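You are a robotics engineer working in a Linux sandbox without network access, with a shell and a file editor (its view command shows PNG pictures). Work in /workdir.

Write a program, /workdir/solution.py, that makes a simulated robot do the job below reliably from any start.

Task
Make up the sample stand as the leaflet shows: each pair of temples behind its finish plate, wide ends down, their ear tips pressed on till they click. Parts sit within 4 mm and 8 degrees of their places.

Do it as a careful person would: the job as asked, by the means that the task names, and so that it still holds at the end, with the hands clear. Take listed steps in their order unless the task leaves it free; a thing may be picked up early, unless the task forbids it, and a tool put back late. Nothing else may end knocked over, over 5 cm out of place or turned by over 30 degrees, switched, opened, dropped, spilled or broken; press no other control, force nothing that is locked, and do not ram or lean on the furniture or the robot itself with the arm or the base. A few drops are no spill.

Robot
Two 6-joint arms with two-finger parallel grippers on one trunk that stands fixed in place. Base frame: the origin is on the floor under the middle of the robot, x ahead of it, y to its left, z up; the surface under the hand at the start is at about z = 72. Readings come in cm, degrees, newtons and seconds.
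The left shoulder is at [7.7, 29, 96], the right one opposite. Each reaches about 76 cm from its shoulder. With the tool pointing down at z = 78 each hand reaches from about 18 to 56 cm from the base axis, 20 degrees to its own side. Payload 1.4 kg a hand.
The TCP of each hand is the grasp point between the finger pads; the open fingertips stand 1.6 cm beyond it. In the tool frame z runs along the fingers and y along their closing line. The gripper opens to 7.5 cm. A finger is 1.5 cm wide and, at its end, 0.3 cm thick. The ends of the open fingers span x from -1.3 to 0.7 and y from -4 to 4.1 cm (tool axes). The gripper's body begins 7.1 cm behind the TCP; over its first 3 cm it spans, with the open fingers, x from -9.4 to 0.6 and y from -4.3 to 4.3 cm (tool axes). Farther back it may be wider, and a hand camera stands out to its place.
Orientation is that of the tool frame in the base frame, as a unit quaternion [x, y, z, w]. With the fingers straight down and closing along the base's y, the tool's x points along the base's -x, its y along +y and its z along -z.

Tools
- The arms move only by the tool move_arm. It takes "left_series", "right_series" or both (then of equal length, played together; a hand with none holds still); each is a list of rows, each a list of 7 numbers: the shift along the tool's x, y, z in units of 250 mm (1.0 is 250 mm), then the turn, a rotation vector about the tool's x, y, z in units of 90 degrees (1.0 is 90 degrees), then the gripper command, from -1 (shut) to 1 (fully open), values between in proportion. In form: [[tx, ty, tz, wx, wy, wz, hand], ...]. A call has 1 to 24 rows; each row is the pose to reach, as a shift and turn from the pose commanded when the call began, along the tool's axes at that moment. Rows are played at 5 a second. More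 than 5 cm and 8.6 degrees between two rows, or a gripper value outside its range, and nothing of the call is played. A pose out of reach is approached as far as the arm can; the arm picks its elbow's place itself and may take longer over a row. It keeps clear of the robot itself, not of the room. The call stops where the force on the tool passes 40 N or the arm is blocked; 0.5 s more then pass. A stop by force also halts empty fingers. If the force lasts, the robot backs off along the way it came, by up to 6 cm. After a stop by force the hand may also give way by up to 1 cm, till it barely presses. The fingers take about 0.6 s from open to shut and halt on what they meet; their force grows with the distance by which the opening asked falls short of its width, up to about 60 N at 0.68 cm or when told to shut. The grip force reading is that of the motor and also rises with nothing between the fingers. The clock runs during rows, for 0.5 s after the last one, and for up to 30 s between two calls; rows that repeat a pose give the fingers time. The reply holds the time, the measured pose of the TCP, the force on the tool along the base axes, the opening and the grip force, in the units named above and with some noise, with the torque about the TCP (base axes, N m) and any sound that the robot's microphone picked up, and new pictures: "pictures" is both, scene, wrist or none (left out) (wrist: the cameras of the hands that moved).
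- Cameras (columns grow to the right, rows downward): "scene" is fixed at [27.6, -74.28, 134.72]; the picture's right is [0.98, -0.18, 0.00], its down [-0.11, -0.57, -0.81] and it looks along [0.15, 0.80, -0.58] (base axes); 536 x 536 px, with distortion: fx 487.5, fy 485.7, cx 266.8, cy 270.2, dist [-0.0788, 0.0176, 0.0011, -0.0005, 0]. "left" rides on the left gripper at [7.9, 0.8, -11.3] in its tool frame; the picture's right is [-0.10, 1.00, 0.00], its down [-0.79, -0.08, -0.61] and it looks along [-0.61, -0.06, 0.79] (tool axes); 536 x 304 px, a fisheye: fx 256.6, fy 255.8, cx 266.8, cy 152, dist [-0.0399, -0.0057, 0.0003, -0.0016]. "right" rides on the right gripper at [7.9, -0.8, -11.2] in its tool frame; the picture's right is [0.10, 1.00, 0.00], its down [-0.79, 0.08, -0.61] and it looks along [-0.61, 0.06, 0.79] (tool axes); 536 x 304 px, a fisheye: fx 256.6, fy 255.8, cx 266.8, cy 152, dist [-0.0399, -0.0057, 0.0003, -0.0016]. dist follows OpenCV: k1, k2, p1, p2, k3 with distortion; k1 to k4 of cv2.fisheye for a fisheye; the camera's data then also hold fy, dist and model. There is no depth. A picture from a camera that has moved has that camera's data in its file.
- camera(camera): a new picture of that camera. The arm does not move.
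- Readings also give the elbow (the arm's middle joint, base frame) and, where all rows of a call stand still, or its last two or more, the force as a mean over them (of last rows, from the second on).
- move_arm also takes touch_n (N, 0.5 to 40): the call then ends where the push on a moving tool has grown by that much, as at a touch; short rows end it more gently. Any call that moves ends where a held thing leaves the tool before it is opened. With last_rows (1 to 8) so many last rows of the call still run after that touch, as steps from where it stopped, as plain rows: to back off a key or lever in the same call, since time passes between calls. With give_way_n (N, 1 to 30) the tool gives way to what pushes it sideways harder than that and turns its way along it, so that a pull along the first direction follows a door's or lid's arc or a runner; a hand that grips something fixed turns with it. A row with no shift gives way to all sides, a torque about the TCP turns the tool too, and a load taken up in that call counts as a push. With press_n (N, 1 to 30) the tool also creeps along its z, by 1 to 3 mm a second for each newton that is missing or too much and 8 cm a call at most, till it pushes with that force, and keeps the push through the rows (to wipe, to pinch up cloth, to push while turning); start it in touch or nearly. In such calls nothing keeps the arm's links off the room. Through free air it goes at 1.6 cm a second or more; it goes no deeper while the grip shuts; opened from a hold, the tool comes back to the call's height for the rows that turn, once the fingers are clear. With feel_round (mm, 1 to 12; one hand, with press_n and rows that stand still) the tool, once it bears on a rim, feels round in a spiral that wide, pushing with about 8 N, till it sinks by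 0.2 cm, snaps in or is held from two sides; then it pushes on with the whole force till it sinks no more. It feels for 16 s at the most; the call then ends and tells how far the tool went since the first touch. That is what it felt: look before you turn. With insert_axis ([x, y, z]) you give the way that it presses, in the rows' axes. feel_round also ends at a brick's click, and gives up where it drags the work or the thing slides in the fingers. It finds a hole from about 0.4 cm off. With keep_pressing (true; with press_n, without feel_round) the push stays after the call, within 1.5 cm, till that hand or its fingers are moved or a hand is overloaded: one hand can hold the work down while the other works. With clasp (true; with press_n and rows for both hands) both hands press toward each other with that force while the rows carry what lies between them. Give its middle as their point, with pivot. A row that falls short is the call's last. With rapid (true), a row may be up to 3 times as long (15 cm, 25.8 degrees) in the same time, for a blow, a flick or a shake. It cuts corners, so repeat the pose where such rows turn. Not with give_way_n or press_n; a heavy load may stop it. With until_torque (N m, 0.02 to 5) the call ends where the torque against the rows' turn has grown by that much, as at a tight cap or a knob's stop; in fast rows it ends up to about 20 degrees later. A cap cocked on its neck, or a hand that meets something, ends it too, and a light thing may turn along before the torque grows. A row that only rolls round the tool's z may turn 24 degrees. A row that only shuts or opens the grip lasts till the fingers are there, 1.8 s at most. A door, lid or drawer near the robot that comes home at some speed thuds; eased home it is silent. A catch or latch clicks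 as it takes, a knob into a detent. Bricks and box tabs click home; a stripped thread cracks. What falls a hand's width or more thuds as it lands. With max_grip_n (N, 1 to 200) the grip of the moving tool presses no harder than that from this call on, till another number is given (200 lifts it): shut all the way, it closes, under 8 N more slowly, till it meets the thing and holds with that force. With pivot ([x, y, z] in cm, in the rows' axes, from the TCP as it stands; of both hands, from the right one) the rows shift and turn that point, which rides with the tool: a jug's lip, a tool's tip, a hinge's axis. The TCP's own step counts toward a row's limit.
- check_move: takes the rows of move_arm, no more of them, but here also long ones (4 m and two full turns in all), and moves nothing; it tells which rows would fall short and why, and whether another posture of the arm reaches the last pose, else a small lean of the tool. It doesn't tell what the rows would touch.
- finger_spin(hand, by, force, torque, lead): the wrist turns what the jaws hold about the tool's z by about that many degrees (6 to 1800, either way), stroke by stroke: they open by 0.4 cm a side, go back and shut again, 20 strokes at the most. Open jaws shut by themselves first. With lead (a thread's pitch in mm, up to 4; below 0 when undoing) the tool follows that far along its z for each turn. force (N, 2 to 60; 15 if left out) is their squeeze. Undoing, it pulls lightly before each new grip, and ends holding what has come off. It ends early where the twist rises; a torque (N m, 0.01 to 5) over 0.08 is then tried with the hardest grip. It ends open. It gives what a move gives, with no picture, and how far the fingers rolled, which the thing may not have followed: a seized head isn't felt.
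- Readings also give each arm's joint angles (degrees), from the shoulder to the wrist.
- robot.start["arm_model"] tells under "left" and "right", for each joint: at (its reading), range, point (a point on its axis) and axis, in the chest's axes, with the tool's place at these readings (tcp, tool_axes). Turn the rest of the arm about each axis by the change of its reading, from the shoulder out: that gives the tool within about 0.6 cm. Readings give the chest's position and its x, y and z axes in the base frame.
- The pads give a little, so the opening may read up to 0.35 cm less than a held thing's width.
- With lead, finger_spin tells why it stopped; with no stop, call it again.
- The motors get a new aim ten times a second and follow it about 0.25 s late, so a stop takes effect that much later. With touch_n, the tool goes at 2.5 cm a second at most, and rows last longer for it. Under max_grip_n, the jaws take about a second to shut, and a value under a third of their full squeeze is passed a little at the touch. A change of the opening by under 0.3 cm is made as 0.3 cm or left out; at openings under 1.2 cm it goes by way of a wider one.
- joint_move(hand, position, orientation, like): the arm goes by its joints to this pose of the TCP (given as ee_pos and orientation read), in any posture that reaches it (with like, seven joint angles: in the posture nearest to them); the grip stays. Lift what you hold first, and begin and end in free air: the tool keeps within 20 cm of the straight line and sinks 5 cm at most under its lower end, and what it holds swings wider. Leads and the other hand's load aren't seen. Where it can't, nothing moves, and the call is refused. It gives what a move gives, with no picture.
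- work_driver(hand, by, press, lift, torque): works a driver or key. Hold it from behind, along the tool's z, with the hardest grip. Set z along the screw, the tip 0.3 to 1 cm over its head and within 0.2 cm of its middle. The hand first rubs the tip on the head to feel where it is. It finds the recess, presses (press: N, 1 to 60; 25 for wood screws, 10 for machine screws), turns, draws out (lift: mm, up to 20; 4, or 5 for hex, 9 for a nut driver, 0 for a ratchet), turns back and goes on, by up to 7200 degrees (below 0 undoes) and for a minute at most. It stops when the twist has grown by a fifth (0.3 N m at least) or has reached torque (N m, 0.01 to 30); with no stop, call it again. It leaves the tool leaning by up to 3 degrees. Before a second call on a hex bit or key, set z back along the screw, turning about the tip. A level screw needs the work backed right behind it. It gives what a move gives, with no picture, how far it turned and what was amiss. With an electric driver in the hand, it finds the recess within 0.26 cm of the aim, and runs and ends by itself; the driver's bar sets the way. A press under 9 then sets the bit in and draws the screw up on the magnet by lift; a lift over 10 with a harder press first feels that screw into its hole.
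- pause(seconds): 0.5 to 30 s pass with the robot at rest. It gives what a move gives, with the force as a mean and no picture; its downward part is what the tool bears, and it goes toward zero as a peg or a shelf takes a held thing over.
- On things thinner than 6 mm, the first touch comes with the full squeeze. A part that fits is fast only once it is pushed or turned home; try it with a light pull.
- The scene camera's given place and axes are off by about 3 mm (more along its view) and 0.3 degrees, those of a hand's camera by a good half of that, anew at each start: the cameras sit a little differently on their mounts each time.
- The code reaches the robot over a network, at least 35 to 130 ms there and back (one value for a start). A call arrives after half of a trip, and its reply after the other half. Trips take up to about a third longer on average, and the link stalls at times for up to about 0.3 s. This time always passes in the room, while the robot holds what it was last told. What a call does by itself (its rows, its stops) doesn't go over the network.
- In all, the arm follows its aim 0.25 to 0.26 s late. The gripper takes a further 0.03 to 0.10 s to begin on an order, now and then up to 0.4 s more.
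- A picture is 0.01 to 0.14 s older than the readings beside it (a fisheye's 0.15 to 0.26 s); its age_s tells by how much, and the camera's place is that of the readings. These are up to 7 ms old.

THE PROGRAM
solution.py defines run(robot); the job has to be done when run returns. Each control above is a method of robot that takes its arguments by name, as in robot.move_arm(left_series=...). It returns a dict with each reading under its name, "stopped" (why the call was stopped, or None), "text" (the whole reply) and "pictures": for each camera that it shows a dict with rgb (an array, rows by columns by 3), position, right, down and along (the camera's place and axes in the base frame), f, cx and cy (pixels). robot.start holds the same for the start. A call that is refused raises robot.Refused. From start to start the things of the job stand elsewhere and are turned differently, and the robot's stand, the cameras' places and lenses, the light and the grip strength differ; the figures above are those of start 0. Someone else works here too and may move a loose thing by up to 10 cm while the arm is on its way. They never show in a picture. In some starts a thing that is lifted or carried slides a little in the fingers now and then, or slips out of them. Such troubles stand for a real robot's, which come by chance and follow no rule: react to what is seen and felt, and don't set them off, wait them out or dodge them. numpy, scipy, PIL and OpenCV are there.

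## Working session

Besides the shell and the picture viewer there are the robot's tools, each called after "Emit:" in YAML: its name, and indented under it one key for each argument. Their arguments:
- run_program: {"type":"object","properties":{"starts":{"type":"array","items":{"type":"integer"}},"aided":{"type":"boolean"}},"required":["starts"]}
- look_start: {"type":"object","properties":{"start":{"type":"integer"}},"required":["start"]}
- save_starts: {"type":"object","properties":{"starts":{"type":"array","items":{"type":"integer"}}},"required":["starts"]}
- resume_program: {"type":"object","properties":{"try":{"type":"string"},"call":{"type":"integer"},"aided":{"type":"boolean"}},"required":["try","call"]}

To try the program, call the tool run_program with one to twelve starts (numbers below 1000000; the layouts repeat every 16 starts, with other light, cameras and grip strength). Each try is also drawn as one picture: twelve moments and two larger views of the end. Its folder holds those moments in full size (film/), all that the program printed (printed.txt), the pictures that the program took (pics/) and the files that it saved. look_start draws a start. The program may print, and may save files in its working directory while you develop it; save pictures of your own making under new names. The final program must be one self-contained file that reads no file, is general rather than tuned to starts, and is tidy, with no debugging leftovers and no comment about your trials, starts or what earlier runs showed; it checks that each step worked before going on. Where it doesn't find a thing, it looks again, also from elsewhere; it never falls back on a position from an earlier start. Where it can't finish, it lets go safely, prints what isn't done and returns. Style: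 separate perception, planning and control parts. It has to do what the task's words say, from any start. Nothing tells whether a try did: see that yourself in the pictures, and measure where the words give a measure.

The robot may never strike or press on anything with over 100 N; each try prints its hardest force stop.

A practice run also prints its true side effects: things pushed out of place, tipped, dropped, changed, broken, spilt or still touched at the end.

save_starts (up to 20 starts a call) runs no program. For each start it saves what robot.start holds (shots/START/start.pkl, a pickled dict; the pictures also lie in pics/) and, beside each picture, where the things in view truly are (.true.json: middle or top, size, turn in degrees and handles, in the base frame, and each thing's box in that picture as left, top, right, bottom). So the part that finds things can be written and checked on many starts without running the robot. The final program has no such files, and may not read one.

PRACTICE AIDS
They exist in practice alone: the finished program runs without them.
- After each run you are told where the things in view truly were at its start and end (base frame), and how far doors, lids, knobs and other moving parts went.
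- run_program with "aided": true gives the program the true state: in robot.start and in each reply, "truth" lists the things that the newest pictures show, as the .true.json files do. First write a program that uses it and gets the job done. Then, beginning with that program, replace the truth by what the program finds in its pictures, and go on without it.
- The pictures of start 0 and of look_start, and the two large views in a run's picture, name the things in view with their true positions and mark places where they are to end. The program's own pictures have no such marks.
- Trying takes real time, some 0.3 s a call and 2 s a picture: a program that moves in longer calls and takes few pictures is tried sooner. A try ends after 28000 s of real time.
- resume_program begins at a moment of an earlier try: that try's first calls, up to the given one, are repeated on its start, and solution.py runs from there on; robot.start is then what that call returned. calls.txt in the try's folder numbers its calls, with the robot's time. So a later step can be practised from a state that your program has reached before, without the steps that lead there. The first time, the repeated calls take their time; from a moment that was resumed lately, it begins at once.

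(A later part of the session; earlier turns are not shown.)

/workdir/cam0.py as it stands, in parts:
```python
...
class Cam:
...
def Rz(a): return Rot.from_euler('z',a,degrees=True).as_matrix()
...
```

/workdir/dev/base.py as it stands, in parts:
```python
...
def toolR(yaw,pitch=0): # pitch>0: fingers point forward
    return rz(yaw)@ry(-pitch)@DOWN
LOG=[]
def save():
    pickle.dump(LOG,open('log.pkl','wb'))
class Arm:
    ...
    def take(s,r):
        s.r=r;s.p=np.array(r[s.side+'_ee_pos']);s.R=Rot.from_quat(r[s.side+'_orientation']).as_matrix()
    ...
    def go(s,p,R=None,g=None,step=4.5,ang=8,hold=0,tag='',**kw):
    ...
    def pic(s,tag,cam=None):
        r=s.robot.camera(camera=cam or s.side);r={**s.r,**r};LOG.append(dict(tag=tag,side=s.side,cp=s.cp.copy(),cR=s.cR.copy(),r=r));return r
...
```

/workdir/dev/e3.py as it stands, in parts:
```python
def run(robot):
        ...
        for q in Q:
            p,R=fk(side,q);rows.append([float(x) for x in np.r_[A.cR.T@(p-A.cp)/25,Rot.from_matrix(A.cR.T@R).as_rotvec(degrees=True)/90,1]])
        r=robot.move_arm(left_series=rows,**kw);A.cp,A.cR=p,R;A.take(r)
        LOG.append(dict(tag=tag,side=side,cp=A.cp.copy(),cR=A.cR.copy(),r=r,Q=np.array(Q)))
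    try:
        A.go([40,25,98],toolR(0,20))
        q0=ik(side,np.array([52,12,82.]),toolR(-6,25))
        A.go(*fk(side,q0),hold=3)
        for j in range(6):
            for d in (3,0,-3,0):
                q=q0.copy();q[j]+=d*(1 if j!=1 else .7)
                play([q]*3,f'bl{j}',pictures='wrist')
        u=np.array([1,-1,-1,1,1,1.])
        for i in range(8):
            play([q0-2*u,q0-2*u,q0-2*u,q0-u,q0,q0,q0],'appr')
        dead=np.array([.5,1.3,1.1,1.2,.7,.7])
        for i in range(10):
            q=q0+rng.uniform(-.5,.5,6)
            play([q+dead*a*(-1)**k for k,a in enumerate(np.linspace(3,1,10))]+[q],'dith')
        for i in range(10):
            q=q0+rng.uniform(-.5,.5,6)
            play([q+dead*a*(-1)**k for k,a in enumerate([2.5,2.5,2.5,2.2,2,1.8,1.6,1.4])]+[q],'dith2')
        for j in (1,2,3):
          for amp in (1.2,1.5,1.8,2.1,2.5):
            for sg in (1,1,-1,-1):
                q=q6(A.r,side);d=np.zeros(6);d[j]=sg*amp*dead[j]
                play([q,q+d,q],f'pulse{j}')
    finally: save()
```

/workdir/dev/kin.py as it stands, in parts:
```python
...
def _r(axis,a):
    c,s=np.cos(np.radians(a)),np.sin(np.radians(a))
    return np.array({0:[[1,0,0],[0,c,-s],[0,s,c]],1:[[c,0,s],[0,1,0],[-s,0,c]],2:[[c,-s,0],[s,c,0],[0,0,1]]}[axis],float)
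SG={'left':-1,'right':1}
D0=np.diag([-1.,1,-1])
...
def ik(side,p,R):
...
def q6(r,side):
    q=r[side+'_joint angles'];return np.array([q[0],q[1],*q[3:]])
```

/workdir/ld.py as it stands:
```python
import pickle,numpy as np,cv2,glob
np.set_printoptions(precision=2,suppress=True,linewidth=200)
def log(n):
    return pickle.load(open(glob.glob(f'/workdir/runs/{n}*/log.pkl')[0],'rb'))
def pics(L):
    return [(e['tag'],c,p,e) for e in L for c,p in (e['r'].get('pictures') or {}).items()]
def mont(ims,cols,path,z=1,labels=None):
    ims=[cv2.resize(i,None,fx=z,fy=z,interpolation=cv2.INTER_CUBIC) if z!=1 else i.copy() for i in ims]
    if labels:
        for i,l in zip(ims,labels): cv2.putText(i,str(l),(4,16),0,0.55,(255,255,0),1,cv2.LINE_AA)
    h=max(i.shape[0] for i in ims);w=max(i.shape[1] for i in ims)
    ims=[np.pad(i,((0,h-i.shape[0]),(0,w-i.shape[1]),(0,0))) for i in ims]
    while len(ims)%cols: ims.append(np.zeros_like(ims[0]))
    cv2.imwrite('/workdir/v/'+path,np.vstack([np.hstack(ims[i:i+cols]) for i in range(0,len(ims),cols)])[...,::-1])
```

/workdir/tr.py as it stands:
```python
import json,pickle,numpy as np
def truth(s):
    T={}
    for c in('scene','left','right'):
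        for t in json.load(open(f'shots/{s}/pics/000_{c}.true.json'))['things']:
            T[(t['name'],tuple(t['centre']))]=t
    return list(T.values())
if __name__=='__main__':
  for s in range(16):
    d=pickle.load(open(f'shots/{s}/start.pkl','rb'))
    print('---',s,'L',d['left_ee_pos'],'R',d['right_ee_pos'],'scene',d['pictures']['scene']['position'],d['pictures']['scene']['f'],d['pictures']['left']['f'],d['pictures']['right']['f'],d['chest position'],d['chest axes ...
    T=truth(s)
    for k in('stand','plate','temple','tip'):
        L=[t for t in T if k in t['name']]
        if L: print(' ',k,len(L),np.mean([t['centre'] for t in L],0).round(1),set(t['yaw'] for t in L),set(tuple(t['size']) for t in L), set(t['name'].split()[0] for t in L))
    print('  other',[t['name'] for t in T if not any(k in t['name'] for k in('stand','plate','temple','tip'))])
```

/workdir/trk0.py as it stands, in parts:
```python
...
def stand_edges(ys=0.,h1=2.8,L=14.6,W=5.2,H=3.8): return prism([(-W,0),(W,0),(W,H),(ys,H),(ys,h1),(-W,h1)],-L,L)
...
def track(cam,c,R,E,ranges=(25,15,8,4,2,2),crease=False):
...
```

Emit:
run_program:
  starts: [1,17]
  aided: true

```text
start 1: the program crashed; ended at 49 s after 35 calls; force stops 0; side effects: none; picture: runs/007_start1/film.png
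truly, at the start (base frame, cm): sample stand middle [48.6, 8.2, 73.9], turned -96.0 degrees; gold finish plate middle [54.0, -13.1, 74.8], turned -56.0 degrees; gold temple middle [46.7, 34.1, 78.4], turned -77.0 degrees; gold temple middle [43.5, 30.1, 78.4], turned -77.0 degrees; nickel finish plate middle [50.7, -15.4, 74.8], turned -56.0 degrees; nickel temple middle [42.4, 36.5, 78.4], turned -77.0 degrees; nickel temple middle [48.1, 27.9, 78.4], turned -77.0 degrees; copper finish plate middle [57.0, -17.6, 74.8], turned -56.0 degrees; copper temple middle [44.2, 27.0, 78.4], turned -77.0 degrees; copper temple middle [46.0, 37.3, 78.4], turned -77.0 degrees; black finish plate middle [53.7, -19.8, 74.8], turned -56.0 degrees; black temple middle [47.4, 31.0, 78.4], turned -77.0 degrees; black temple middle [43.1, 33.3, 78.4], turned -77.0 degrees; brown ear tip middle [32.8, -12.7, 76.0], turned -97.0 degrees; brown ear tip middle [36.4, -16.3, 76.0], turned -97.0 degrees; blue ear tip middle [37.1, -10.0, 76.0], turned -97.0 degrees
truly, at the end (base frame, cm): sample stand middle [48.6, 8.2, 73.9], turned -96.0 degrees; gold finish plate middle [54.0, -13.1, 74.8], turned -56.0 degrees; gold temple middle [43.5, 30.1, 78.4], turned -77.0 degrees; nickel finish plate middle [50.7, -15.4, 74.8], turned -56.0 degrees; nickel temple middle [42.4, 36.5, 78.4], turned -77.0 degrees; nickel temple middle [48.1, 27.9, 78.4], turned -77.0 degrees; copper finish plate middle [57.0, -17.6, 74.8], turned -56.0 degrees; copper temple middle [44.2, 27.0, 78.4], turned -77.0 degrees; copper temple middle [46.0, 37.3, 78.4], turned -77.0 degrees; black finish plate middle [53.7, -19.8, 74.8], turned -56.0 degrees; black temple middle [47.4, 31.0, 78.4], turned -77.0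 degrees; black temple middle [43.1, 33.3, 78.4], turned -77.0 degrees; brown ear tip middle [32.8, -12.7, 76.0], turned -97.0 degrees; brown ear tip middle [36.4, -16.3, 76.0], turned -97.0 degrees; blue ear tip middle [37.1, -10.0, 76.0], turned -97.0 degrees; blue ear tip middle [32.0, -19.0, 76.0], turned -97.0 degrees
 left cmd [40. 25. 98.] err [-1.26  0.08 -0.32] rot [-0.36  1.7  -1.93] F [-6.2, 1.1, -2.6] w 7.5 t 2.0 None
 left cmd [52. 12. 82.] err [-0.65  0.46  0.04] rot [ 0.08  1.07 -0.45] F [-7.6, 4.2, 0.5] w 7.5 t 4.4 None
Traceback (most recent call last):
  File "solution.py", line 94, in run
    play([q+dead*a*(-1)**k for k,a in enumerate(np.linspace(3,1,10))]+[q],'dith')
    ~~~~^^^^^^^^^^^^^^^^^^^^^^^^^^^^^^^^^^^^^^^^^^^^^^^^^^^^^^^^^^^^^^^^^^^^^^^^^
  File "solution.py", line 78, in play
    r=robot.move_arm(left_series=rows,**kw);A.cp,A.cR=p,R;A.take(r)
Refused: row 1 steps farther than a row can; nothing moved

start 17: the program crashed; ended at 50 s after 35 calls; force stops 0; side effects: none; picture: runs/007_start17/film.png
truly, at the start (base frame, cm): sample stand middle [48.6, 8.2, 73.9], turned -96.0 degrees; gold finish plate middle [54.0, -13.1, 74.8], turned -56.0 degrees; gold temple middle [46.7, 34.1, 78.4], turned -77.0 degrees; gold temple middle [43.5, 30.1, 78.4], turned -77.0 degrees; nickel finish plate middle [50.7, -15.4, 74.8], turned -56.0 degrees; nickel temple middle [42.4, 36.5, 78.4], turned -77.0 degrees; nickel temple middle [48.1, 27.9, 78.4], turned -77.0 degrees; copper finish plate middle [57.0, -17.6, 74.8], turned -56.0 degrees; copper temple middle [44.2, 27.0, 78.4], turned -77.0 degrees; copper temple middle [46.0, 37.3, 78.4], turned -77.0 degrees; black finish plate middle [53.7, -19.8, 74.8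], turned -56.0 degrees; black temple middle [47.4, 31.0, 78.4], turned -77.0 degrees; black temple middle [43.1, 33.3, 78.4], turned -77.0 degrees; brown ear tip middle [32.8, -12.7, 76.0], turned -97.0 degrees; brown ear tip middle [36.4, -16.3, 76.0], turned -97.0 degrees; blue ear tip middle [37.1, -10.0, 76.0], turned -97.0 degrees
truly, at the end (base frame, cm): sample stand middle [48.6, 8.2, 73.9], turned -96.0 degrees; gold finish plate middle [54.0, -13.1, 74.8], turned -56.0 degrees; gold temple middle [46.7, 34.1, 78.4], turned -77.0 degrees; gold temple middle [43.5, 30.1, 78.4], turned -77.0 degrees; nickel finish plate middle [50.7, -15.4, 74.8], turned -56.0 degrees; nickel temple middle [42.4, 36.5, 78.4], turned -77.0 degrees; nickel temple middle [48.1, 27.9, 78.4], turned -77.0 degrees; copper finish plate middle [57.0, -17.6, 74.8], turned -56.0 degrees; copper temple middle [44.2, 27.0, 78.4], turned -77.0 degrees; copper temple middle [46.0, 37.3, 78.4], turned -77.0 degrees; black finish plate middle [53.7, -19.8, 74.8], turned -56.0 degrees; black temple middle [47.4, 31.0, 78.4], turned -77.0 degrees; black temple middle [43.1, 33.3, 78.4], turned -77.0 degrees; brown ear tip middle [32.8, -12.7, 76.0], turned -97.0 degrees; brown ear tip middle [36.4, -16.3, 76.0], turned -97.0 degrees; blue ear tip middle [37.1, -10.0, 76.0], turned -97.0 degrees
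 left cmd [40. 25. 98.] err [-1.08  0.02 -0.29] rot [-0.42  2.17 -1.59] F [-6.2, 1.3, -4.0] w 7.5 t 2.0 None
 left cmd [52. 12. 82.] err [-0.64  0.27  0.18] rot [-0.03  1.08 -0.48] F [-8.1, 3.7, 0.1] w 7.5 t 4.4 None
Traceback (most recent call last):
  File "solution.py", line 94, in run
    play([q+dead*a*(-1)**k for k,a in enumerate(np.linspace(3,1,10))]+[q],'dith')
    ~~~~^^^^^^^^^^^^^^^^^^^^^^^^^^^^^^^^^^^^^^^^^^^^^^^^^^^^^^^^^^^^^^^^^^^^^^^^^
  File "solution.py", line 78, in play
    r=robot.move_arm(left_series=rows,**kw);A.cp,A.cR=p,R;A.take(r)
Refused: row 1 steps farther than a row can; nothing moved
```

```bash
cd /workdir; ls runs; cat > an3.py <<'E'
import sys;sys.path.insert(0,'dev')
from kin import *
from ld import *
from trk0 import track,stand_edges,Cam,Rz
B=Rz(-96);o=np.array([48.6,8.2,72])
for n in sys.argv[1:]:
  prev=None;pl={}
  for e in log(n):
    s=e['side'];r=e['r'];qm=q6(r,s);qc=ik(s,e['cp'],e['cR']);t=e['tag']
    if t.startswith('bl'):
        cam=Cam(r['pictures'][s]);c0,R0=B.T@(cam.c-o),B.T@cam.R
        c,R,idx,tg,nn,rr=track(cam,c0,R0,stand_edges(),crease=True)
        dR=B@R@R0.T@B.T;p=np.array(r[s+'_ee_pos']);pt=B@c+o+dR@(p-cam.c);Rt=dR@Rot.from_quat(r[s+'_orientation']).as_matrix()
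        print(t,'e',qc-qm,'dp',pt-p,'dr',Rot.from_matrix(dR).as_rotvec(degrees=True),'dq',ik(s,pt,Rt)-qm,round(np.median(abs(rr)),2))
    elif t.startswith('pulse'):
        j=int(t[-1]);pl.setdefault(j,[]).append((float(round(e['Q'][1,j]-e['Q'][0,j],1)),float(round((qm-prev)[j],1))))
    elif t: print(t,'e',qc-qm,np.array(r[s+'_ee_pos'])-e['cp'])
    prev=qm
  print(pl)
E
python3 an3.py $(ls runs | tail -2 | cut -c1-3)
```

```text
002_start9
003_start1
004_start1
006_start1
007_start1
007_start17
bl0 e [ 0.26  0.87 -1.1  -0.48  0.34  0.6 ] dp [-0.55  0.6  -0.08] dr [-0.82  1.8  -0.68] dq [-0.97 -0.49  0.79  0.93 -2.04 -1.  ] 0.12
bl0 e [-0.04  0.87 -0.5  -0.48  0.34  0.6 ] dp [-0.57  0.39 -0.06] dr [-0.95  1.73 -0.92] dq [-0.83 -0.45  0.66  0.99 -2.14 -0.96] 0.09
bl0 e [-0.14  0.87 -0.3  -0.48  0.24  0.4 ] dp [-0.57  0.33 -0.06] dr [-0.9   1.76 -0.96] dq [-0.72 -0.26  0.28  1.3  -2.08 -1.01] 0.09
bl0 e [-0.14  0.87 -0.3  -0.48  0.34  0.2 ] dp [-0.53  0.53 -0.1 ] dr [-0.92  1.78 -0.74] dq [-0.98 -0.32  0.42  1.13 -2.04 -0.92] 0.09
bl1 e [-0.14  0.97 -0.3  -0.48  0.34  0.2 ] dp [-0.53  0.51 -0.04] dr [-0.88  1.78 -0.65] dq [-0.91 -0.33  0.45  1.12 -1.89 -0.95] 0.11
bl1 e [ 0.06 -1.03 -0.2  -0.48  0.34  0.2 ] dp [-0.62  0.4  -0.12] dr [-0.86  1.88 -0.78] dq [-0.74 -0.24  0.55  1.09 -2.   -0.86] 0.11
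bl1 e [-0.04 -1.83 -0.2  -0.48  0.34  0.2 ] dp [-0.59  0.48 -0.24] dr [-0.88  1.9  -0.81] dq [-0.93 -0.38  0.79  0.82 -2.09 -1.01] 0.09
bl1 e [-0.14  0.27 -0.2  -0.38  0.34  0.2 ] dp [-0.56  0.51 -0.12] dr [-0.89  1.87 -0.75] dq [-1.01 -0.27  0.52  1.16 -2.12 -1.03] 0.1
bl2 e [-0.04  0.17  0.3  -0.38  0.34  0.2 ] dp [-0.57  0.44 -0.03] dr [-0.8   1.71 -0.6 ] dq [-0.76 -0.41  0.41  1.18 -1.82 -0.84] 0.13
bl2 e [-0.14  0.17  0.3  -0.38  0.34  0.2 ] dp [-0.52  0.56 -0.12] dr [-0.88  1.77 -0.71] dq [-1.02 -0.38  0.5   0.97 -2.09 -0.93] 0.1
bl2 e [-0.14  0.17 -0.3  -0.28  0.24  0.2 ] dp [-0.52  0.57 -0.19] dr [-0.77  1.84 -0.67] dq [-0.93 -0.29  0.43  1.21 -2.04 -0.83] 0.08
bl2 e [-0.14  0.27 -0.   -0.18  0.24  0.2 ] dp [-0.53  0.52 -0.15] dr [-0.88  1.84 -0.71] dq [-0.98 -0.22  0.42  1.1  -2.13 -0.89] 0.09
bl3 e [-0.04  0.27 -0.    0.82  0.34  0.2 ] dp [-0.52  0.49 -0.07] dr [-0.93  1.73 -0.71] dq [-0.87 -0.29  0.48  1.08 -1.97 -0.93] 0.09
bl3 e [-0.04  0.17 -0.   -1.48  0.34  0.2 ] dp [-0.6   0.44 -0.1 ] dr [-0.86  1.85 -0.8 ] dq [-0.87 -0.37  0.47  1.17 -1.95 -0.82] 0.1
bl3 e [-0.04  0.27 -0.   -0.98  0.24  0.2 ] dp [-0.62  0.48 -0.19] dr [-0.78  1.92 -0.82] dq [-0.84 -0.3   0.55  1.13 -2.08 -0.84] 0.08
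bl3 e [0.06 0.17 0.1  0.62 0.24 0.2 ] dp [-0.53  0.44 -0.15] dr [-0.94  1.69 -0.88] dq [-0.78 -0.34  0.57  1.   -2.08 -0.99] 0.08
bl4 e [0.06 0.17 0.1  0.32 0.84 0.2 ] dp [-0.6   0.34 -0.16] dr [-1.    1.82 -0.92] dq [-0.73 -0.48  0.8   0.83 -2.13 -0.89] 0.09
bl4 e [-0.04  0.17  0.1   0.22 -0.76  0.2 ] dp [-0.53  0.51 -0.15] dr [-0.72  1.68 -0.74] dq [-0.88 -0.34  0.62  0.92 -1.81 -0.92] 0.1
bl4 e [-0.04  0.17  0.1   0.22 -0.66  0.2 ] dp [-0.53  0.57 -0.09] dr [-0.61  1.65 -0.63] dq [-0.91 -0.43  0.64  1.02 -1.77 -0.89] 0.1
bl4 e [-0.04  0.17  0.1   0.22  0.64  0.2 ] dp [-0.57  0.42 -0.15] dr [-1.01  1.82 -0.8 ] dq [-0.88 -0.31  0.51  1.07 -2.22 -0.87] 0.1
bl5 e [-0.04  0.17  0.1   0.22  0.34  0.5 ] dp [-0.57  0.47 -0.13] dr [-0.77  1.76 -0.99] dq [-0.86 -0.44  0.75  0.88 -2.09 -1.18] 0.09
bl5 e [-0.04  0.17  0.1   0.12  0.44 -0.8 ] dp [-0.57  0.41 -0.13] dr [-0.97  1.74 -0.65] dq [-0.82 -0.31  0.5   1.03 -1.95 -0.71] 0.09
bl5 e [-0.04  0.17  0.1   0.12  0.34 -0.7 ] dp [-0.53  0.46 -0.12] dr [-1.01  1.79 -0.44] dq [-0.84 -0.29  0.43  1.05 -2.01 -0.59] 0.09
bl5 e [-0.04  0.17  0.1   0.12  0.34  0.4 ] dp [-0.56  0.49 -0.12] dr [-0.83  1.78 -0.84] dq [-0.8  -0.39  0.63  0.97 -1.92 -1.03] 0.1
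appr e [ 0.46 -0.63 -1.    0.82  0.64  0.5 ] [-0.33  0.36 -0.98]
appr e [ 0.16 -0.83 -0.9   0.42  0.44  0.5 ] [-0.5   0.28 -1.08]
appr e [ 0.36 -0.83 -0.1   0.12  0.64  0.6 ] [-0.15  0.19 -0.71]
appr e [ 0.46 -0.93 -0.6   0.82  0.94  0.7 ] [-0.17  0.29 -1.02]
appr e [ 0.36 -0.93 -0.6   0.52  0.74  0.6 ] [-0.35  0.27 -1.05]
appr e [ 0.46 -0.93 -0.6   0.32  0.74  0.6 ] [-0.34  0.42 -1.04]
appr e [ 0.26 -1.03 -0.4   0.32  0.74  0.5 ] [-0.32  0.2  -0.99]
appr e [ 0.26 -1.03 -0.6   0.62  0.64  0.5 ] [-0.29  0.2  -1.08]
{}
bl0 e [ 0.26  0.87 -1.1  -0.48  0.34  0.6 ] dp [-0.55  0.6  -0.08] dr [-0.82  1.8  -0.68] dq [-0.97 -0.49  0.79  0.93 -2.04 -1.  ] 0.12
bl0 e [-0.04  0.87 -0.5  -0.48  0.34  0.6 ] dp [-0.57  0.39 -0.06] dr [-0.95  1.73 -0.92] dq [-0.83 -0.45  0.66  0.99 -2.14 -0.96] 0.09
bl0 e [-0.14  0.87 -0.3  -0.48  0.24  0.4 ] dp [-0.57  0.33 -0.06] dr [-0.9   1.76 -0.96] dq [-0.72 -0.26  0.28  1.3  -2.08 -1.01] 0.09
bl0 e [-0.14  0.87 -0.3  -0.48  0.34  0.2 ] dp [-0.53  0.53 -0.1 ] dr [-0.92  1.78 -0.74] dq [-0.98 -0.32  0.42  1.13 -2.04 -0.92] 0.09
bl1 e [-0.14  0.97 -0.3  -0.48  0.34  0.2 ] dp [-0.53  0.51 -0.04] dr [-0.88  1.78 -0.65] dq [-0.91 -0.33  0.45  1.12 -1.89 -0.95] 0.11
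bl1 e [ 0.06 -1.03 -0.2  -0.48  0.34  0.2 ] dp [-0.62  0.4  -0.12] dr [-0.86  1.88 -0.78] dq [-0.74 -0.24  0.55  1.09 -2.   -0.86] 0.11
bl1 e [-0.04 -1.83 -0.2  -0.48  0.34  0.2 ] dp [-0.59  0.48 -0.24] dr [-0.88  1.9  -0.81] dq [-0.93 -0.38  0.79  0.82 -2.09 -1.01] 0.09
bl1 e [-0.14  0.27 -0.2  -0.38  0.34  0.2 ] dp [-0.56  0.51 -0.12] dr [-0.89  1.87 -0.75] dq [-1.01 -0.27  0.52  1.16 -2.12 -1.03] 0.1
bl2 e [-0.04  0.17  0.3  -0.38  0.34  0.2 ] dp [-0.57  0.44 -0.03] dr [-0.8   1.71 -0.6 ] dq [-0.76 -0.41  0.41  1.18 -1.82 -0.84] 0.13
bl2 e [-0.14  0.17  0.3  -0.38  0.34  0.2 ] dp [-0.52  0.56 -0.12] dr [-0.88  1.77 -0.71] dq [-1.02 -0.38  0.5   0.97 -2.09 -0.93] 0.1
bl2 e [-0.14  0.17 -0.3  -0.28  0.24  0.2 ] dp [-0.52  0.57 -0.19] dr [-0.77  1.84 -0.67] dq [-0.93 -0.29  0.43  1.21 -2.04 -0.83] 0.08
bl2 e [-0.14  0.27 -0.   -0.18  0.24  0.2 ] dp [-0.53  0.52 -0.15] dr [-0.88  1.84 -0.71] dq [-0.98 -0.22  0.42  1.1  -2.13 -0.89] 0.09
bl3 e [-0.04  0.27 -0.    0.82  0.34  0.2 ] dp [-0.52  0.49 -0.07] dr [-0.93  1.73 -0.71] dq [-0.87 -0.29  0.48  1.08 -1.97 -0.93] 0.09
bl3 e [-0.04  0.17 -0.   -1.48  0.34  0.2 ] dp [-0.6   0.44 -0.1 ] dr [-0.86  1.85 -0.8 ] dq [-0.87 -0.37  0.47  1.17 -1.95 -0.82] 0.1
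bl3 e [-0.04  0.27 -0.   -0.98  0.24  0.2 ] dp [-0.62  0.48 -0.19] dr [-0.78  1.92 -0.82] dq [-0.84 -0.3   0.55  1.13 -2.08 -0.84] 0.08
bl3 e [0.06 0.17 0.1  0.62 0.24 0.2 ] dp [-0.53  0.44 -0.15] dr [-0.94  1.69 -0.88] dq [-0.78 -0.34  0.57  1.   -2.08 -0.99] 0.08
bl4 e [0.06 0.17 0.1  0.32 0.84 0.2 ] dp [-0.6   0.34 -0.16] dr [-1.    1.82 -0.92] dq [-0.73 -0.48  0.8   0.83 -2.13 -0.89] 0.09
bl4 e [-0.04  0.17  0.1   0.22 -0.76  0.2 ] dp [-0.53  0.51 -0.15] dr [-0.72  1.68 -0.74] dq [-0.88 -0.34  0.62  0.92 -1.81 -0.92] 0.1
bl4 e [-0.04  0.17  0.1   0.22 -0.66  0.2 ] dp [-0.53  0.57 -0.09] dr [-0.61  1.65 -0.63] dq [-0.91 -0.43  0.64  1.02 -1.77 -0.89] 0.1
bl4 e [-0.04  0.17  0.1   0.22  0.64  0.2 ] dp [-0.57  0.42 -0.15] dr [-1.01  1.82 -0.8 ] dq [-0.88 -0.31  0.51  1.07 -2.22 -0.87] 0.1
bl5 e [-0.04  0.17  0.1   0.22  0.34  0.5 ] dp [-0.57  0.47 -0.13] dr [-0.77  1.76 -0.99] dq [-0.86 -0.44  0.75  0.88 -2.09 -1.18] 0.09
bl5 e [-0.04  0.17  0.1   0.12  0.44 -0.8 ] dp [-0.57  0.41 -0.13] dr [-0.97  1.74 -0.65] dq [-0.82 -0.31  0.5   1.03 -1.95 -0.71] 0.09
bl5 e [-0.04  0.17  0.1   0.12  0.34 -0.7 ] dp [-0.53  0.46 -0.12] dr [-1.01  1.79 -0.44] dq [-0.84 -0.29  0.43  1.05 -2.01 -0.59] 0.09
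bl5 e [-0.04  0.17  0.1   0.12  0.34  0.4 ] dp [-0.56  0.49 -0.12] dr [-0.83  1.78 -0.84] dq [-0.8  -0.39  0.63  0.97 -1.92 -1.03] 0.1
appr e [ 0.46 -0.63 -1.    0.82  0.64  0.5 ] [-0.33  0.36 -0.98]
appr e [ 0.16 -0.83 -0.9   0.42  0.44  0.5 ] [-0.5   0.28 -1.08]
appr e [ 0.36 -0.83 -0.1   0.12  0.64  0.6 ] [-0.15  0.19 -0.71]
appr e [ 0.46 -0.93 -0.6   0.82  0.94  0.7 ] [-0.17  0.29 -1.02]
appr e [ 0.36 -0.93 -0.6   0.52  0.74  0.6 ] [-0.35  0.27 -1.05]
appr e [ 0.46 -0.93 -0.6   0.32  0.74  0.6 ] [-0.34  0.42 -1.04]
appr e [ 0.26 -1.03 -0.4   0.32  0.74  0.5 ] [-0.32  0.2  -0.99]
appr e [ 0.26 -1.03 -0.6   0.62  0.64  0.5 ] [-0.29  0.2  -1.08]
{}
```

```bash
cd /workdir
python3 - <<'E'
s=open('dev/e3.py').read()
a=s.index("        for j in range(6):");b=s.index("        dead=")
s=s[:a]+s[b:]
s=s.replace("dead=np.array([.5,1.3,1.1,1.2,.7,.7])","dead=np.array([.5,1.3,1.1,1.2,.7,.7]);sg=np.array([1,1,-1,1,1,1])*np.array([1,.8,1,.8,1,1])")
s=s.replace("q+dead*a*(-1)**k for k,a in enumerate(np.linspace(3,1,10))","q+dead*sg*a*(-1)**k for k,a in enumerate([1.5,2.5,2.5,2.5,2.3,2.1,1.9,1.7,1.5,1.3])")
s=s.replace("q+dead*a*(-1)**k for k,a in enumerate([2.5,2.5,2.5,2.2,2,1.8,1.6,1.4])","q+dead*sg*a*(-1)**(k//2) for k,a in enumerate([2,2,2,2,1.7,1.7,1.4,1.4,1.2,1.2,1,1])")
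s=s.replace("for sg in (1,1,-1,-1)","for sg in (1,1,1,-1,-1,-1)").replace("for j in (1,2,3):","for j in (0,1,2,3):").replace("(1.2,1.5,1.8,2.1,2.5)","(1.3,1.7,2.1,2.6)")
open('dev/e3.py','w').write(s)
E
cat dev/base.py dev/kin.py dev/e3.py > solution.py
```

```text
(no output)
```

Emit:
run_program:
  starts: [17]
  aided: true

```text
start 17: the program ran to its end; ended at 180 s after 118 calls; force stops 0; side effects: none; picture: runs/008_start17/film.png
truly, at the start (base frame, cm): sample stand middle [48.6, 8.2, 73.9], turned -96.0 degrees; gold finish plate middle [54.0, -13.1, 74.8], turned -56.0 degrees; gold temple middle [46.7, 34.1, 78.4], turned -77.0 degrees; gold temple middle [43.5, 30.1, 78.4], turned -77.0 degrees; nickel finish plate middle [50.7, -15.4, 74.8], turned -56.0 degrees; nickel temple middle [42.4, 36.5, 78.4], turned -77.0 degrees; nickel temple middle [48.1, 27.9, 78.4], turned -77.0 degrees; copper finish plate middle [57.0, -17.6, 74.8], turned -56.0 degrees; copper temple middle [44.2, 27.0, 78.4], turned -77.0 degrees; copper temple middle [46.0, 37.3, 78.4], turned -77.0 degrees; black finish plate middle [53.7, -19.8, 74.8], turned -56.0 degrees; black temple middle [47.4, 31.0, 78.4], turned -77.0 degrees; black temple middle [43.1, 33.3, 78.4], turned -77.0 degrees; brown ear tip middle [32.8, -12.7, 76.0], turned -97.0 degrees; brown ear tip middle [36.4, -16.3, 76.0], turned -97.0 degrees; blue ear tip middle [37.1, -10.0, 76.0], turned -97.0 degrees
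truly, at the end (base frame, cm): sample stand middle [39.5, 9.2, 73.9], turned -92.0 degrees; gold finish plate middle [54.0, -13.1, 74.8], turned -56.0 degrees; gold temple middle [46.7, 34.1, 78.4], turned -77.0 degrees; gold temple middle [43.5, 30.1, 78.4], turned -77.0 degrees; nickel finish plate middle [50.7, -15.4, 74.8], turned -56.0 degrees; nickel temple middle [42.4, 36.5, 78.4], turned -77.0 degrees; nickel temple middle [48.1, 27.9, 78.4], turned -77.0 degrees; copper finish plate middle [57.0, -17.6, 74.8], turned -56.0 degrees; copper temple middle [44.2, 27.0, 78.4], turned -77.0 degrees; copper temple middle [46.0, 37.3, 78.4], turned -77.0 degrees; black finish plate middle [53.7, -19.8, 74.8], turned -56.0 degrees; black temple middle [47.4, 31.0, 78.4], turned -77.0 degrees; black temple middle [43.1, 33.3, 78.4], turned -77.0 degrees; brown ear tip middle [32.8, -12.7, 76.0], turned -97.0 degrees; brown ear tip middle [36.4, -16.3, 76.0], turned -97.0 degrees; blue ear tip middle [37.1, -10.0, 76.0], turned -97.0 degrees
 left cmd [40. 25. 98.] err [-1.08  0.02 -0.29] rot [-0.42  2.17 -1.59] F [-6.2, 1.3, -4.0] w 7.5 t 2.0 None
 left cmd [52. 12. 82.] err [-0.64  0.27  0.18] rot [-0.03  1.08 -0.48] F [-8.1, 3.7, 0.1] w 7.5 t 4.4 None
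```

```bash
cd /workdir; python3 an3.py $(ls runs | tail -1 | cut -c1-3)
```

```text
dith e [ 0.1   0.44 -0.36  0.14  0.05  0.12] [-0.01  0.1   0.19]
dith e [-0.03  0.4  -0.46  0.16  0.05  0.01] [-0.1   0.05  0.13]
dith e [ 0.12 -0.19 -0.07 -0.    0.    0.14] [-0.05  0.12 -0.22]
dith e [-0.04  0.1  -0.47  0.35  0.01  0.05] [-0.08 -0.02 -0.1 ]
dith e [-0.02  0.06 -0.61  0.3  -0.08 -0.05] [-0.15  0.08 -0.19]
dith e [ 0.05  0.06 -0.47  0.35 -0.04  0.01] [-0.1   0.08 -0.14]
dith e [-0.05  0.36 -0.37  0.28  0.11  0.12] [-0.04 -0.02  0.13]
dith e [-0.04 -0.09 -0.11 -0.09  0.07  0.13] [-0.12  0.04 -0.18]
dith e [-0.05  0.31 -0.62  0.36  0.11  0.06] [-0.13 -0.03  0.01]
dith e [ 0.   -0.27 -0.05  0.02 -0.03 -0.05] [-0.1   0.06 -0.26]
dith2 e [-0.03 -0.13 -0.51  0.1  -0.06 -0.13] [-0.25  0.07 -0.36]
dith2 e [ 0.06 -0.18 -0.54  0.23  0.07  0.03] [-0.25  0.14 -0.41]
dith2 e [ 0.   -0.37 -0.4   0.25 -0.04 -0.1 ] [-0.22  0.06 -0.48]
dith2 e [ 0.01 -0.17 -0.15  0.02 -0.03 -0.01] [-0.09  0.03 -0.17]
dith2 e [-0.02 -0.39 -0.29  0.16  0.05  0.03] [-0.19  0.06 -0.45]
dith2 e [-0.11 -0.16 -0.59  0.19 -0.08  0.06] [-0.29  0.07 -0.42]
dith2 e [ 0.01 -0.25 -0.51  0.25  0.02  0.03] [-0.29  0.06 -0.45]
dith2 e [-0.03 -0.2  -0.04 -0.04  0.08 -0.07] [-0.11 -0.02 -0.22]
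dith2 e [ 0.1  -0.19 -0.19  0.05  0.16  0.02] [-0.13  0.08 -0.24]
dith2 e [ 0.02 -0.11 -0.27  0.19  0.18  0.07] [-0.15  0.01 -0.25]
{0: [(0.6, 0.0), (0.6, 0.0), (0.6, 0.0), (-0.6, 0.0), (-0.6, 0.0), (-0.6, 0.0), (0.9, 0.1), (0.9, 0.0), (0.9, 0.0), (-0.9, -0.1), (-0.9, 0.0), (-0.9, 0.0), (1.1, 0.0), (1.1, 0.1), (1.1, 0.1), (-1.1, 0.0), (-1.1, 0.0), (-1.1, 0.0), (1.3, 0.1), (1.3, 0.1), (1.3, 0.1), (-1.3, -0.1), (-1.3, 0.0), (-1.3, -0.1)], 1: [(1.7, 0.0), (1.7, 0.0), (1.7, 0.0), (-1.7, 0.0), (-1.7, 0.0), (-1.7, 0.0), (2.2, 0.0), (2.2, 0.1), (2.2, 0.1), (-2.2, 0.0), (-2.2, 0.0), (-2.2, 0.0), (2.7, 0.5), (2.7, 0.4), (2.7, 0.3), (-2.7, 0.0), (-2.7, 0.0), (-2.7, 0.0), (3.4, 0.9), (3.4, 0.7), (3.4, 0.7), (-3.4, -0.5), (-3.4, -0.4), (-3.4, -0.4)], 2: [(1.4, 0.2), (1.4, 0.3), (1.4, 0.4), (-1.4, 0.0), (-1.4, -0.1), (-1.4, 0.0), (1.9, 0.3), (1.9, 0.6), (1.9, 0.5), (-1.9, 0.0), (-1.9, 0.0), (-1.9, 0.0), (2.3, 1.3), (2.3, 1.0), (2.3, 1.1), (-2.3, -0.4), (-2.3, -0.3), (-2.3, -0.2), (2.9, 1.1), (2.9, 1.0), (2.9, 0.7), (-2.9, -0.4), (-2.9, -0.3), (-2.9, -0.6)], 3: [(1.6, 0.3), (1.6, 0.0), (1.6, 0.0), (-1.6, -0.5), (-1.6, -0.4), (-1.6, -0.1), (2.0, 0.3), (2.0, 0.4), (2.0, 0.3), (-2.0, -0.3), (-2.0, -0.5), (-2.0, -0.5), (2.5, 0.4), (2.5, 0.5), (2.5, 0.6), (-2.5, -0.6), (-2.5, -0.5), (-2.5, -0.7), (3.1, 0.8), (3.1, 0.8), (3.1, 0.7), (-3.1, -0.8), (-3.1, -1.2), (-3.1, -0.9)]}
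```

```bash
cd /workdir; ls runs/008_start17/film; python3 - <<'E'
from ld import *
L=log('008');print([ (e['r']['clock'],e['r']['left_ee_pos']) for e in L[2::12]]);print(set(l for e in L for l in e['r']['text'].split('\n') if not l.startswith(('clock','left','right','chest'))))
ims=[cv2.imread(f)[...,::-1] for f in sorted(glob.glob('runs/008_start17/film/*.png'))][:12]
print(ims[0].shape);mont(ims,6,'a.png',260/ims[0].shape[1])
E
```

```text
00_0s.png
01_18s.png
02_30s.png
03_48s.png
04_61s.png
05_79s.png
06_91s.png
07_109s.png
08_122s.png
09_144s.png
10_161s.png
11_180s.png
[(7.2, [52.46, 11.84, 82.68]), (42.1, [51.73, 12.13, 81.15]), (70.5, [51.74, 11.95, 81.55]), (84.9, [51.65, 11.8, 81.54]), (99.3, [51.63, 11.77, 81.53]), (113.7, [51.29, 11.88, 80.35]), (128.1, [50.53, 12.21, 79.11]), (142.5, [48.28, 13.13, 77.31]), (157.0, [47.76, 13.28, 76.73]), (171.3, [47.75, 13.34, 76.73])]
set()
(400, 640, 3)
```

View /workdir/v/a.png

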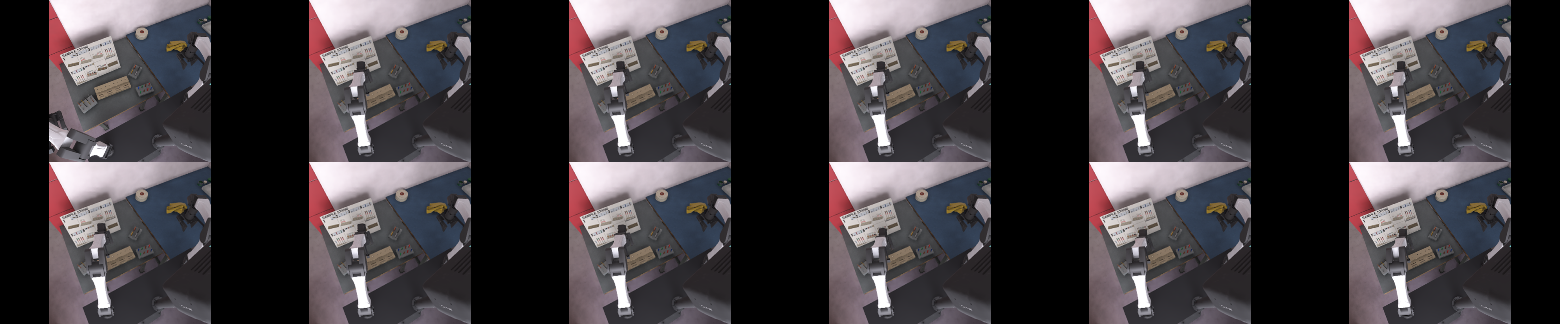

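```bash
cd /workdir
cat >> dev/kin.py <<'E'
LIM=np.array([[-148,173],[-88,118],[2,175],[-88,88],[2,178],[-118,118.]])
def ok(q,m=3): return q is not None and (q>LIM[:,0]+m).all() and (q<LIM[:,1]-m).all() and q[2]>28
def viewpose(side,target,dist,off=12,daz=0,p0=0):
    "tool pose so that the camera sees target 'off' degrees above its axis"
    b=np.array([6,-30.*SG[side]]);az=np.degrees(np.arctan2(*(np.array(target[:2])-b)[::-1]))+daz
    for pitch in range(p0,80,3):
        R=_r(2,az)@_r(1,-pitch)@D0;a=np.radians(37.6-off)
        d=R@np.array([-np.sin(a),0,np.cos(a)]);p=np.array(target)-dist*d-R@np.array([7.9,0,-11.3])
        if ok(ik(side,p,R)): return p,R
E
cat > dev/e4.py <<'E'
def run(robot):
    L=Arm(robot,'left');R=Arm(robot,'right');T=robot.start['truth']
    import io,contextlib
    def jm(A,p,Rr):
        r=robot.joint_move(hand=A.side,position=[float(x) for x in p],orientation=[float(x) for x in Rot.from_matrix(Rr).as_quat()])
        A.cp,A.cR=np.array(p,float),Rr;A.take(r);LOG.append(dict(tag='jm',side=A.side,cp=A.cp.copy(),cR=A.cR.copy(),r=r))
    def look(A,t,tag,*a,**k):
        A.go(*viewpose(A.side,t,*a,**k),hold=3,tag=tag,pictures='wrist')
    mean=lambda n:np.mean([t['centre'] for t in T if n in t['name']],0)
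    try:
      with contextlib.redirect_stdout(io.StringIO()):
        jm(L,[28,52,98],toolR(45));jm(R,[28,-52,98],toolR(-45));L.pic('scene','scene')
        look(L,mean('temple'),'temple',34);look(L,mean('temple'),'temple',27,daz=20);look(L,mean('temple'),'temple',26,daz=-20,p0=21)
        look(L,mean('stand'),'stand',36);look(L,mean('stand'),'stand',28,p0=12)
        L.go([28,52,98],toolR(45))
        look(R,mean('stand'),'stand',32)
        look(R,mean('tip'),'tip',32);look(R,mean('tip'),'tip',23,daz=20);look(R,mean('tip'),'tip',22,daz=-20,p0=21)
        look(R,mean('plate'),'plate',32);look(R,mean('plate'),'plate',23,daz=20);look(R,mean('plate'),'plate',22,daz=-20,p0=30)
        R.go([36,-22,100],toolR(0,20))
        R.go([38,-13,102],toolR(70,45),hold=3)
        for g in (1,-1):
          for yaw in (0,-90):
            L.go([38,9,99],toolR(yaw),g=g,hold=4);R.pic('grip');LOG[-1]['left']=L.r
    finally: save()
E
cat dev/base.py dev/kin.py dev/e4.py > solution.py
```

```text
(no output)
```

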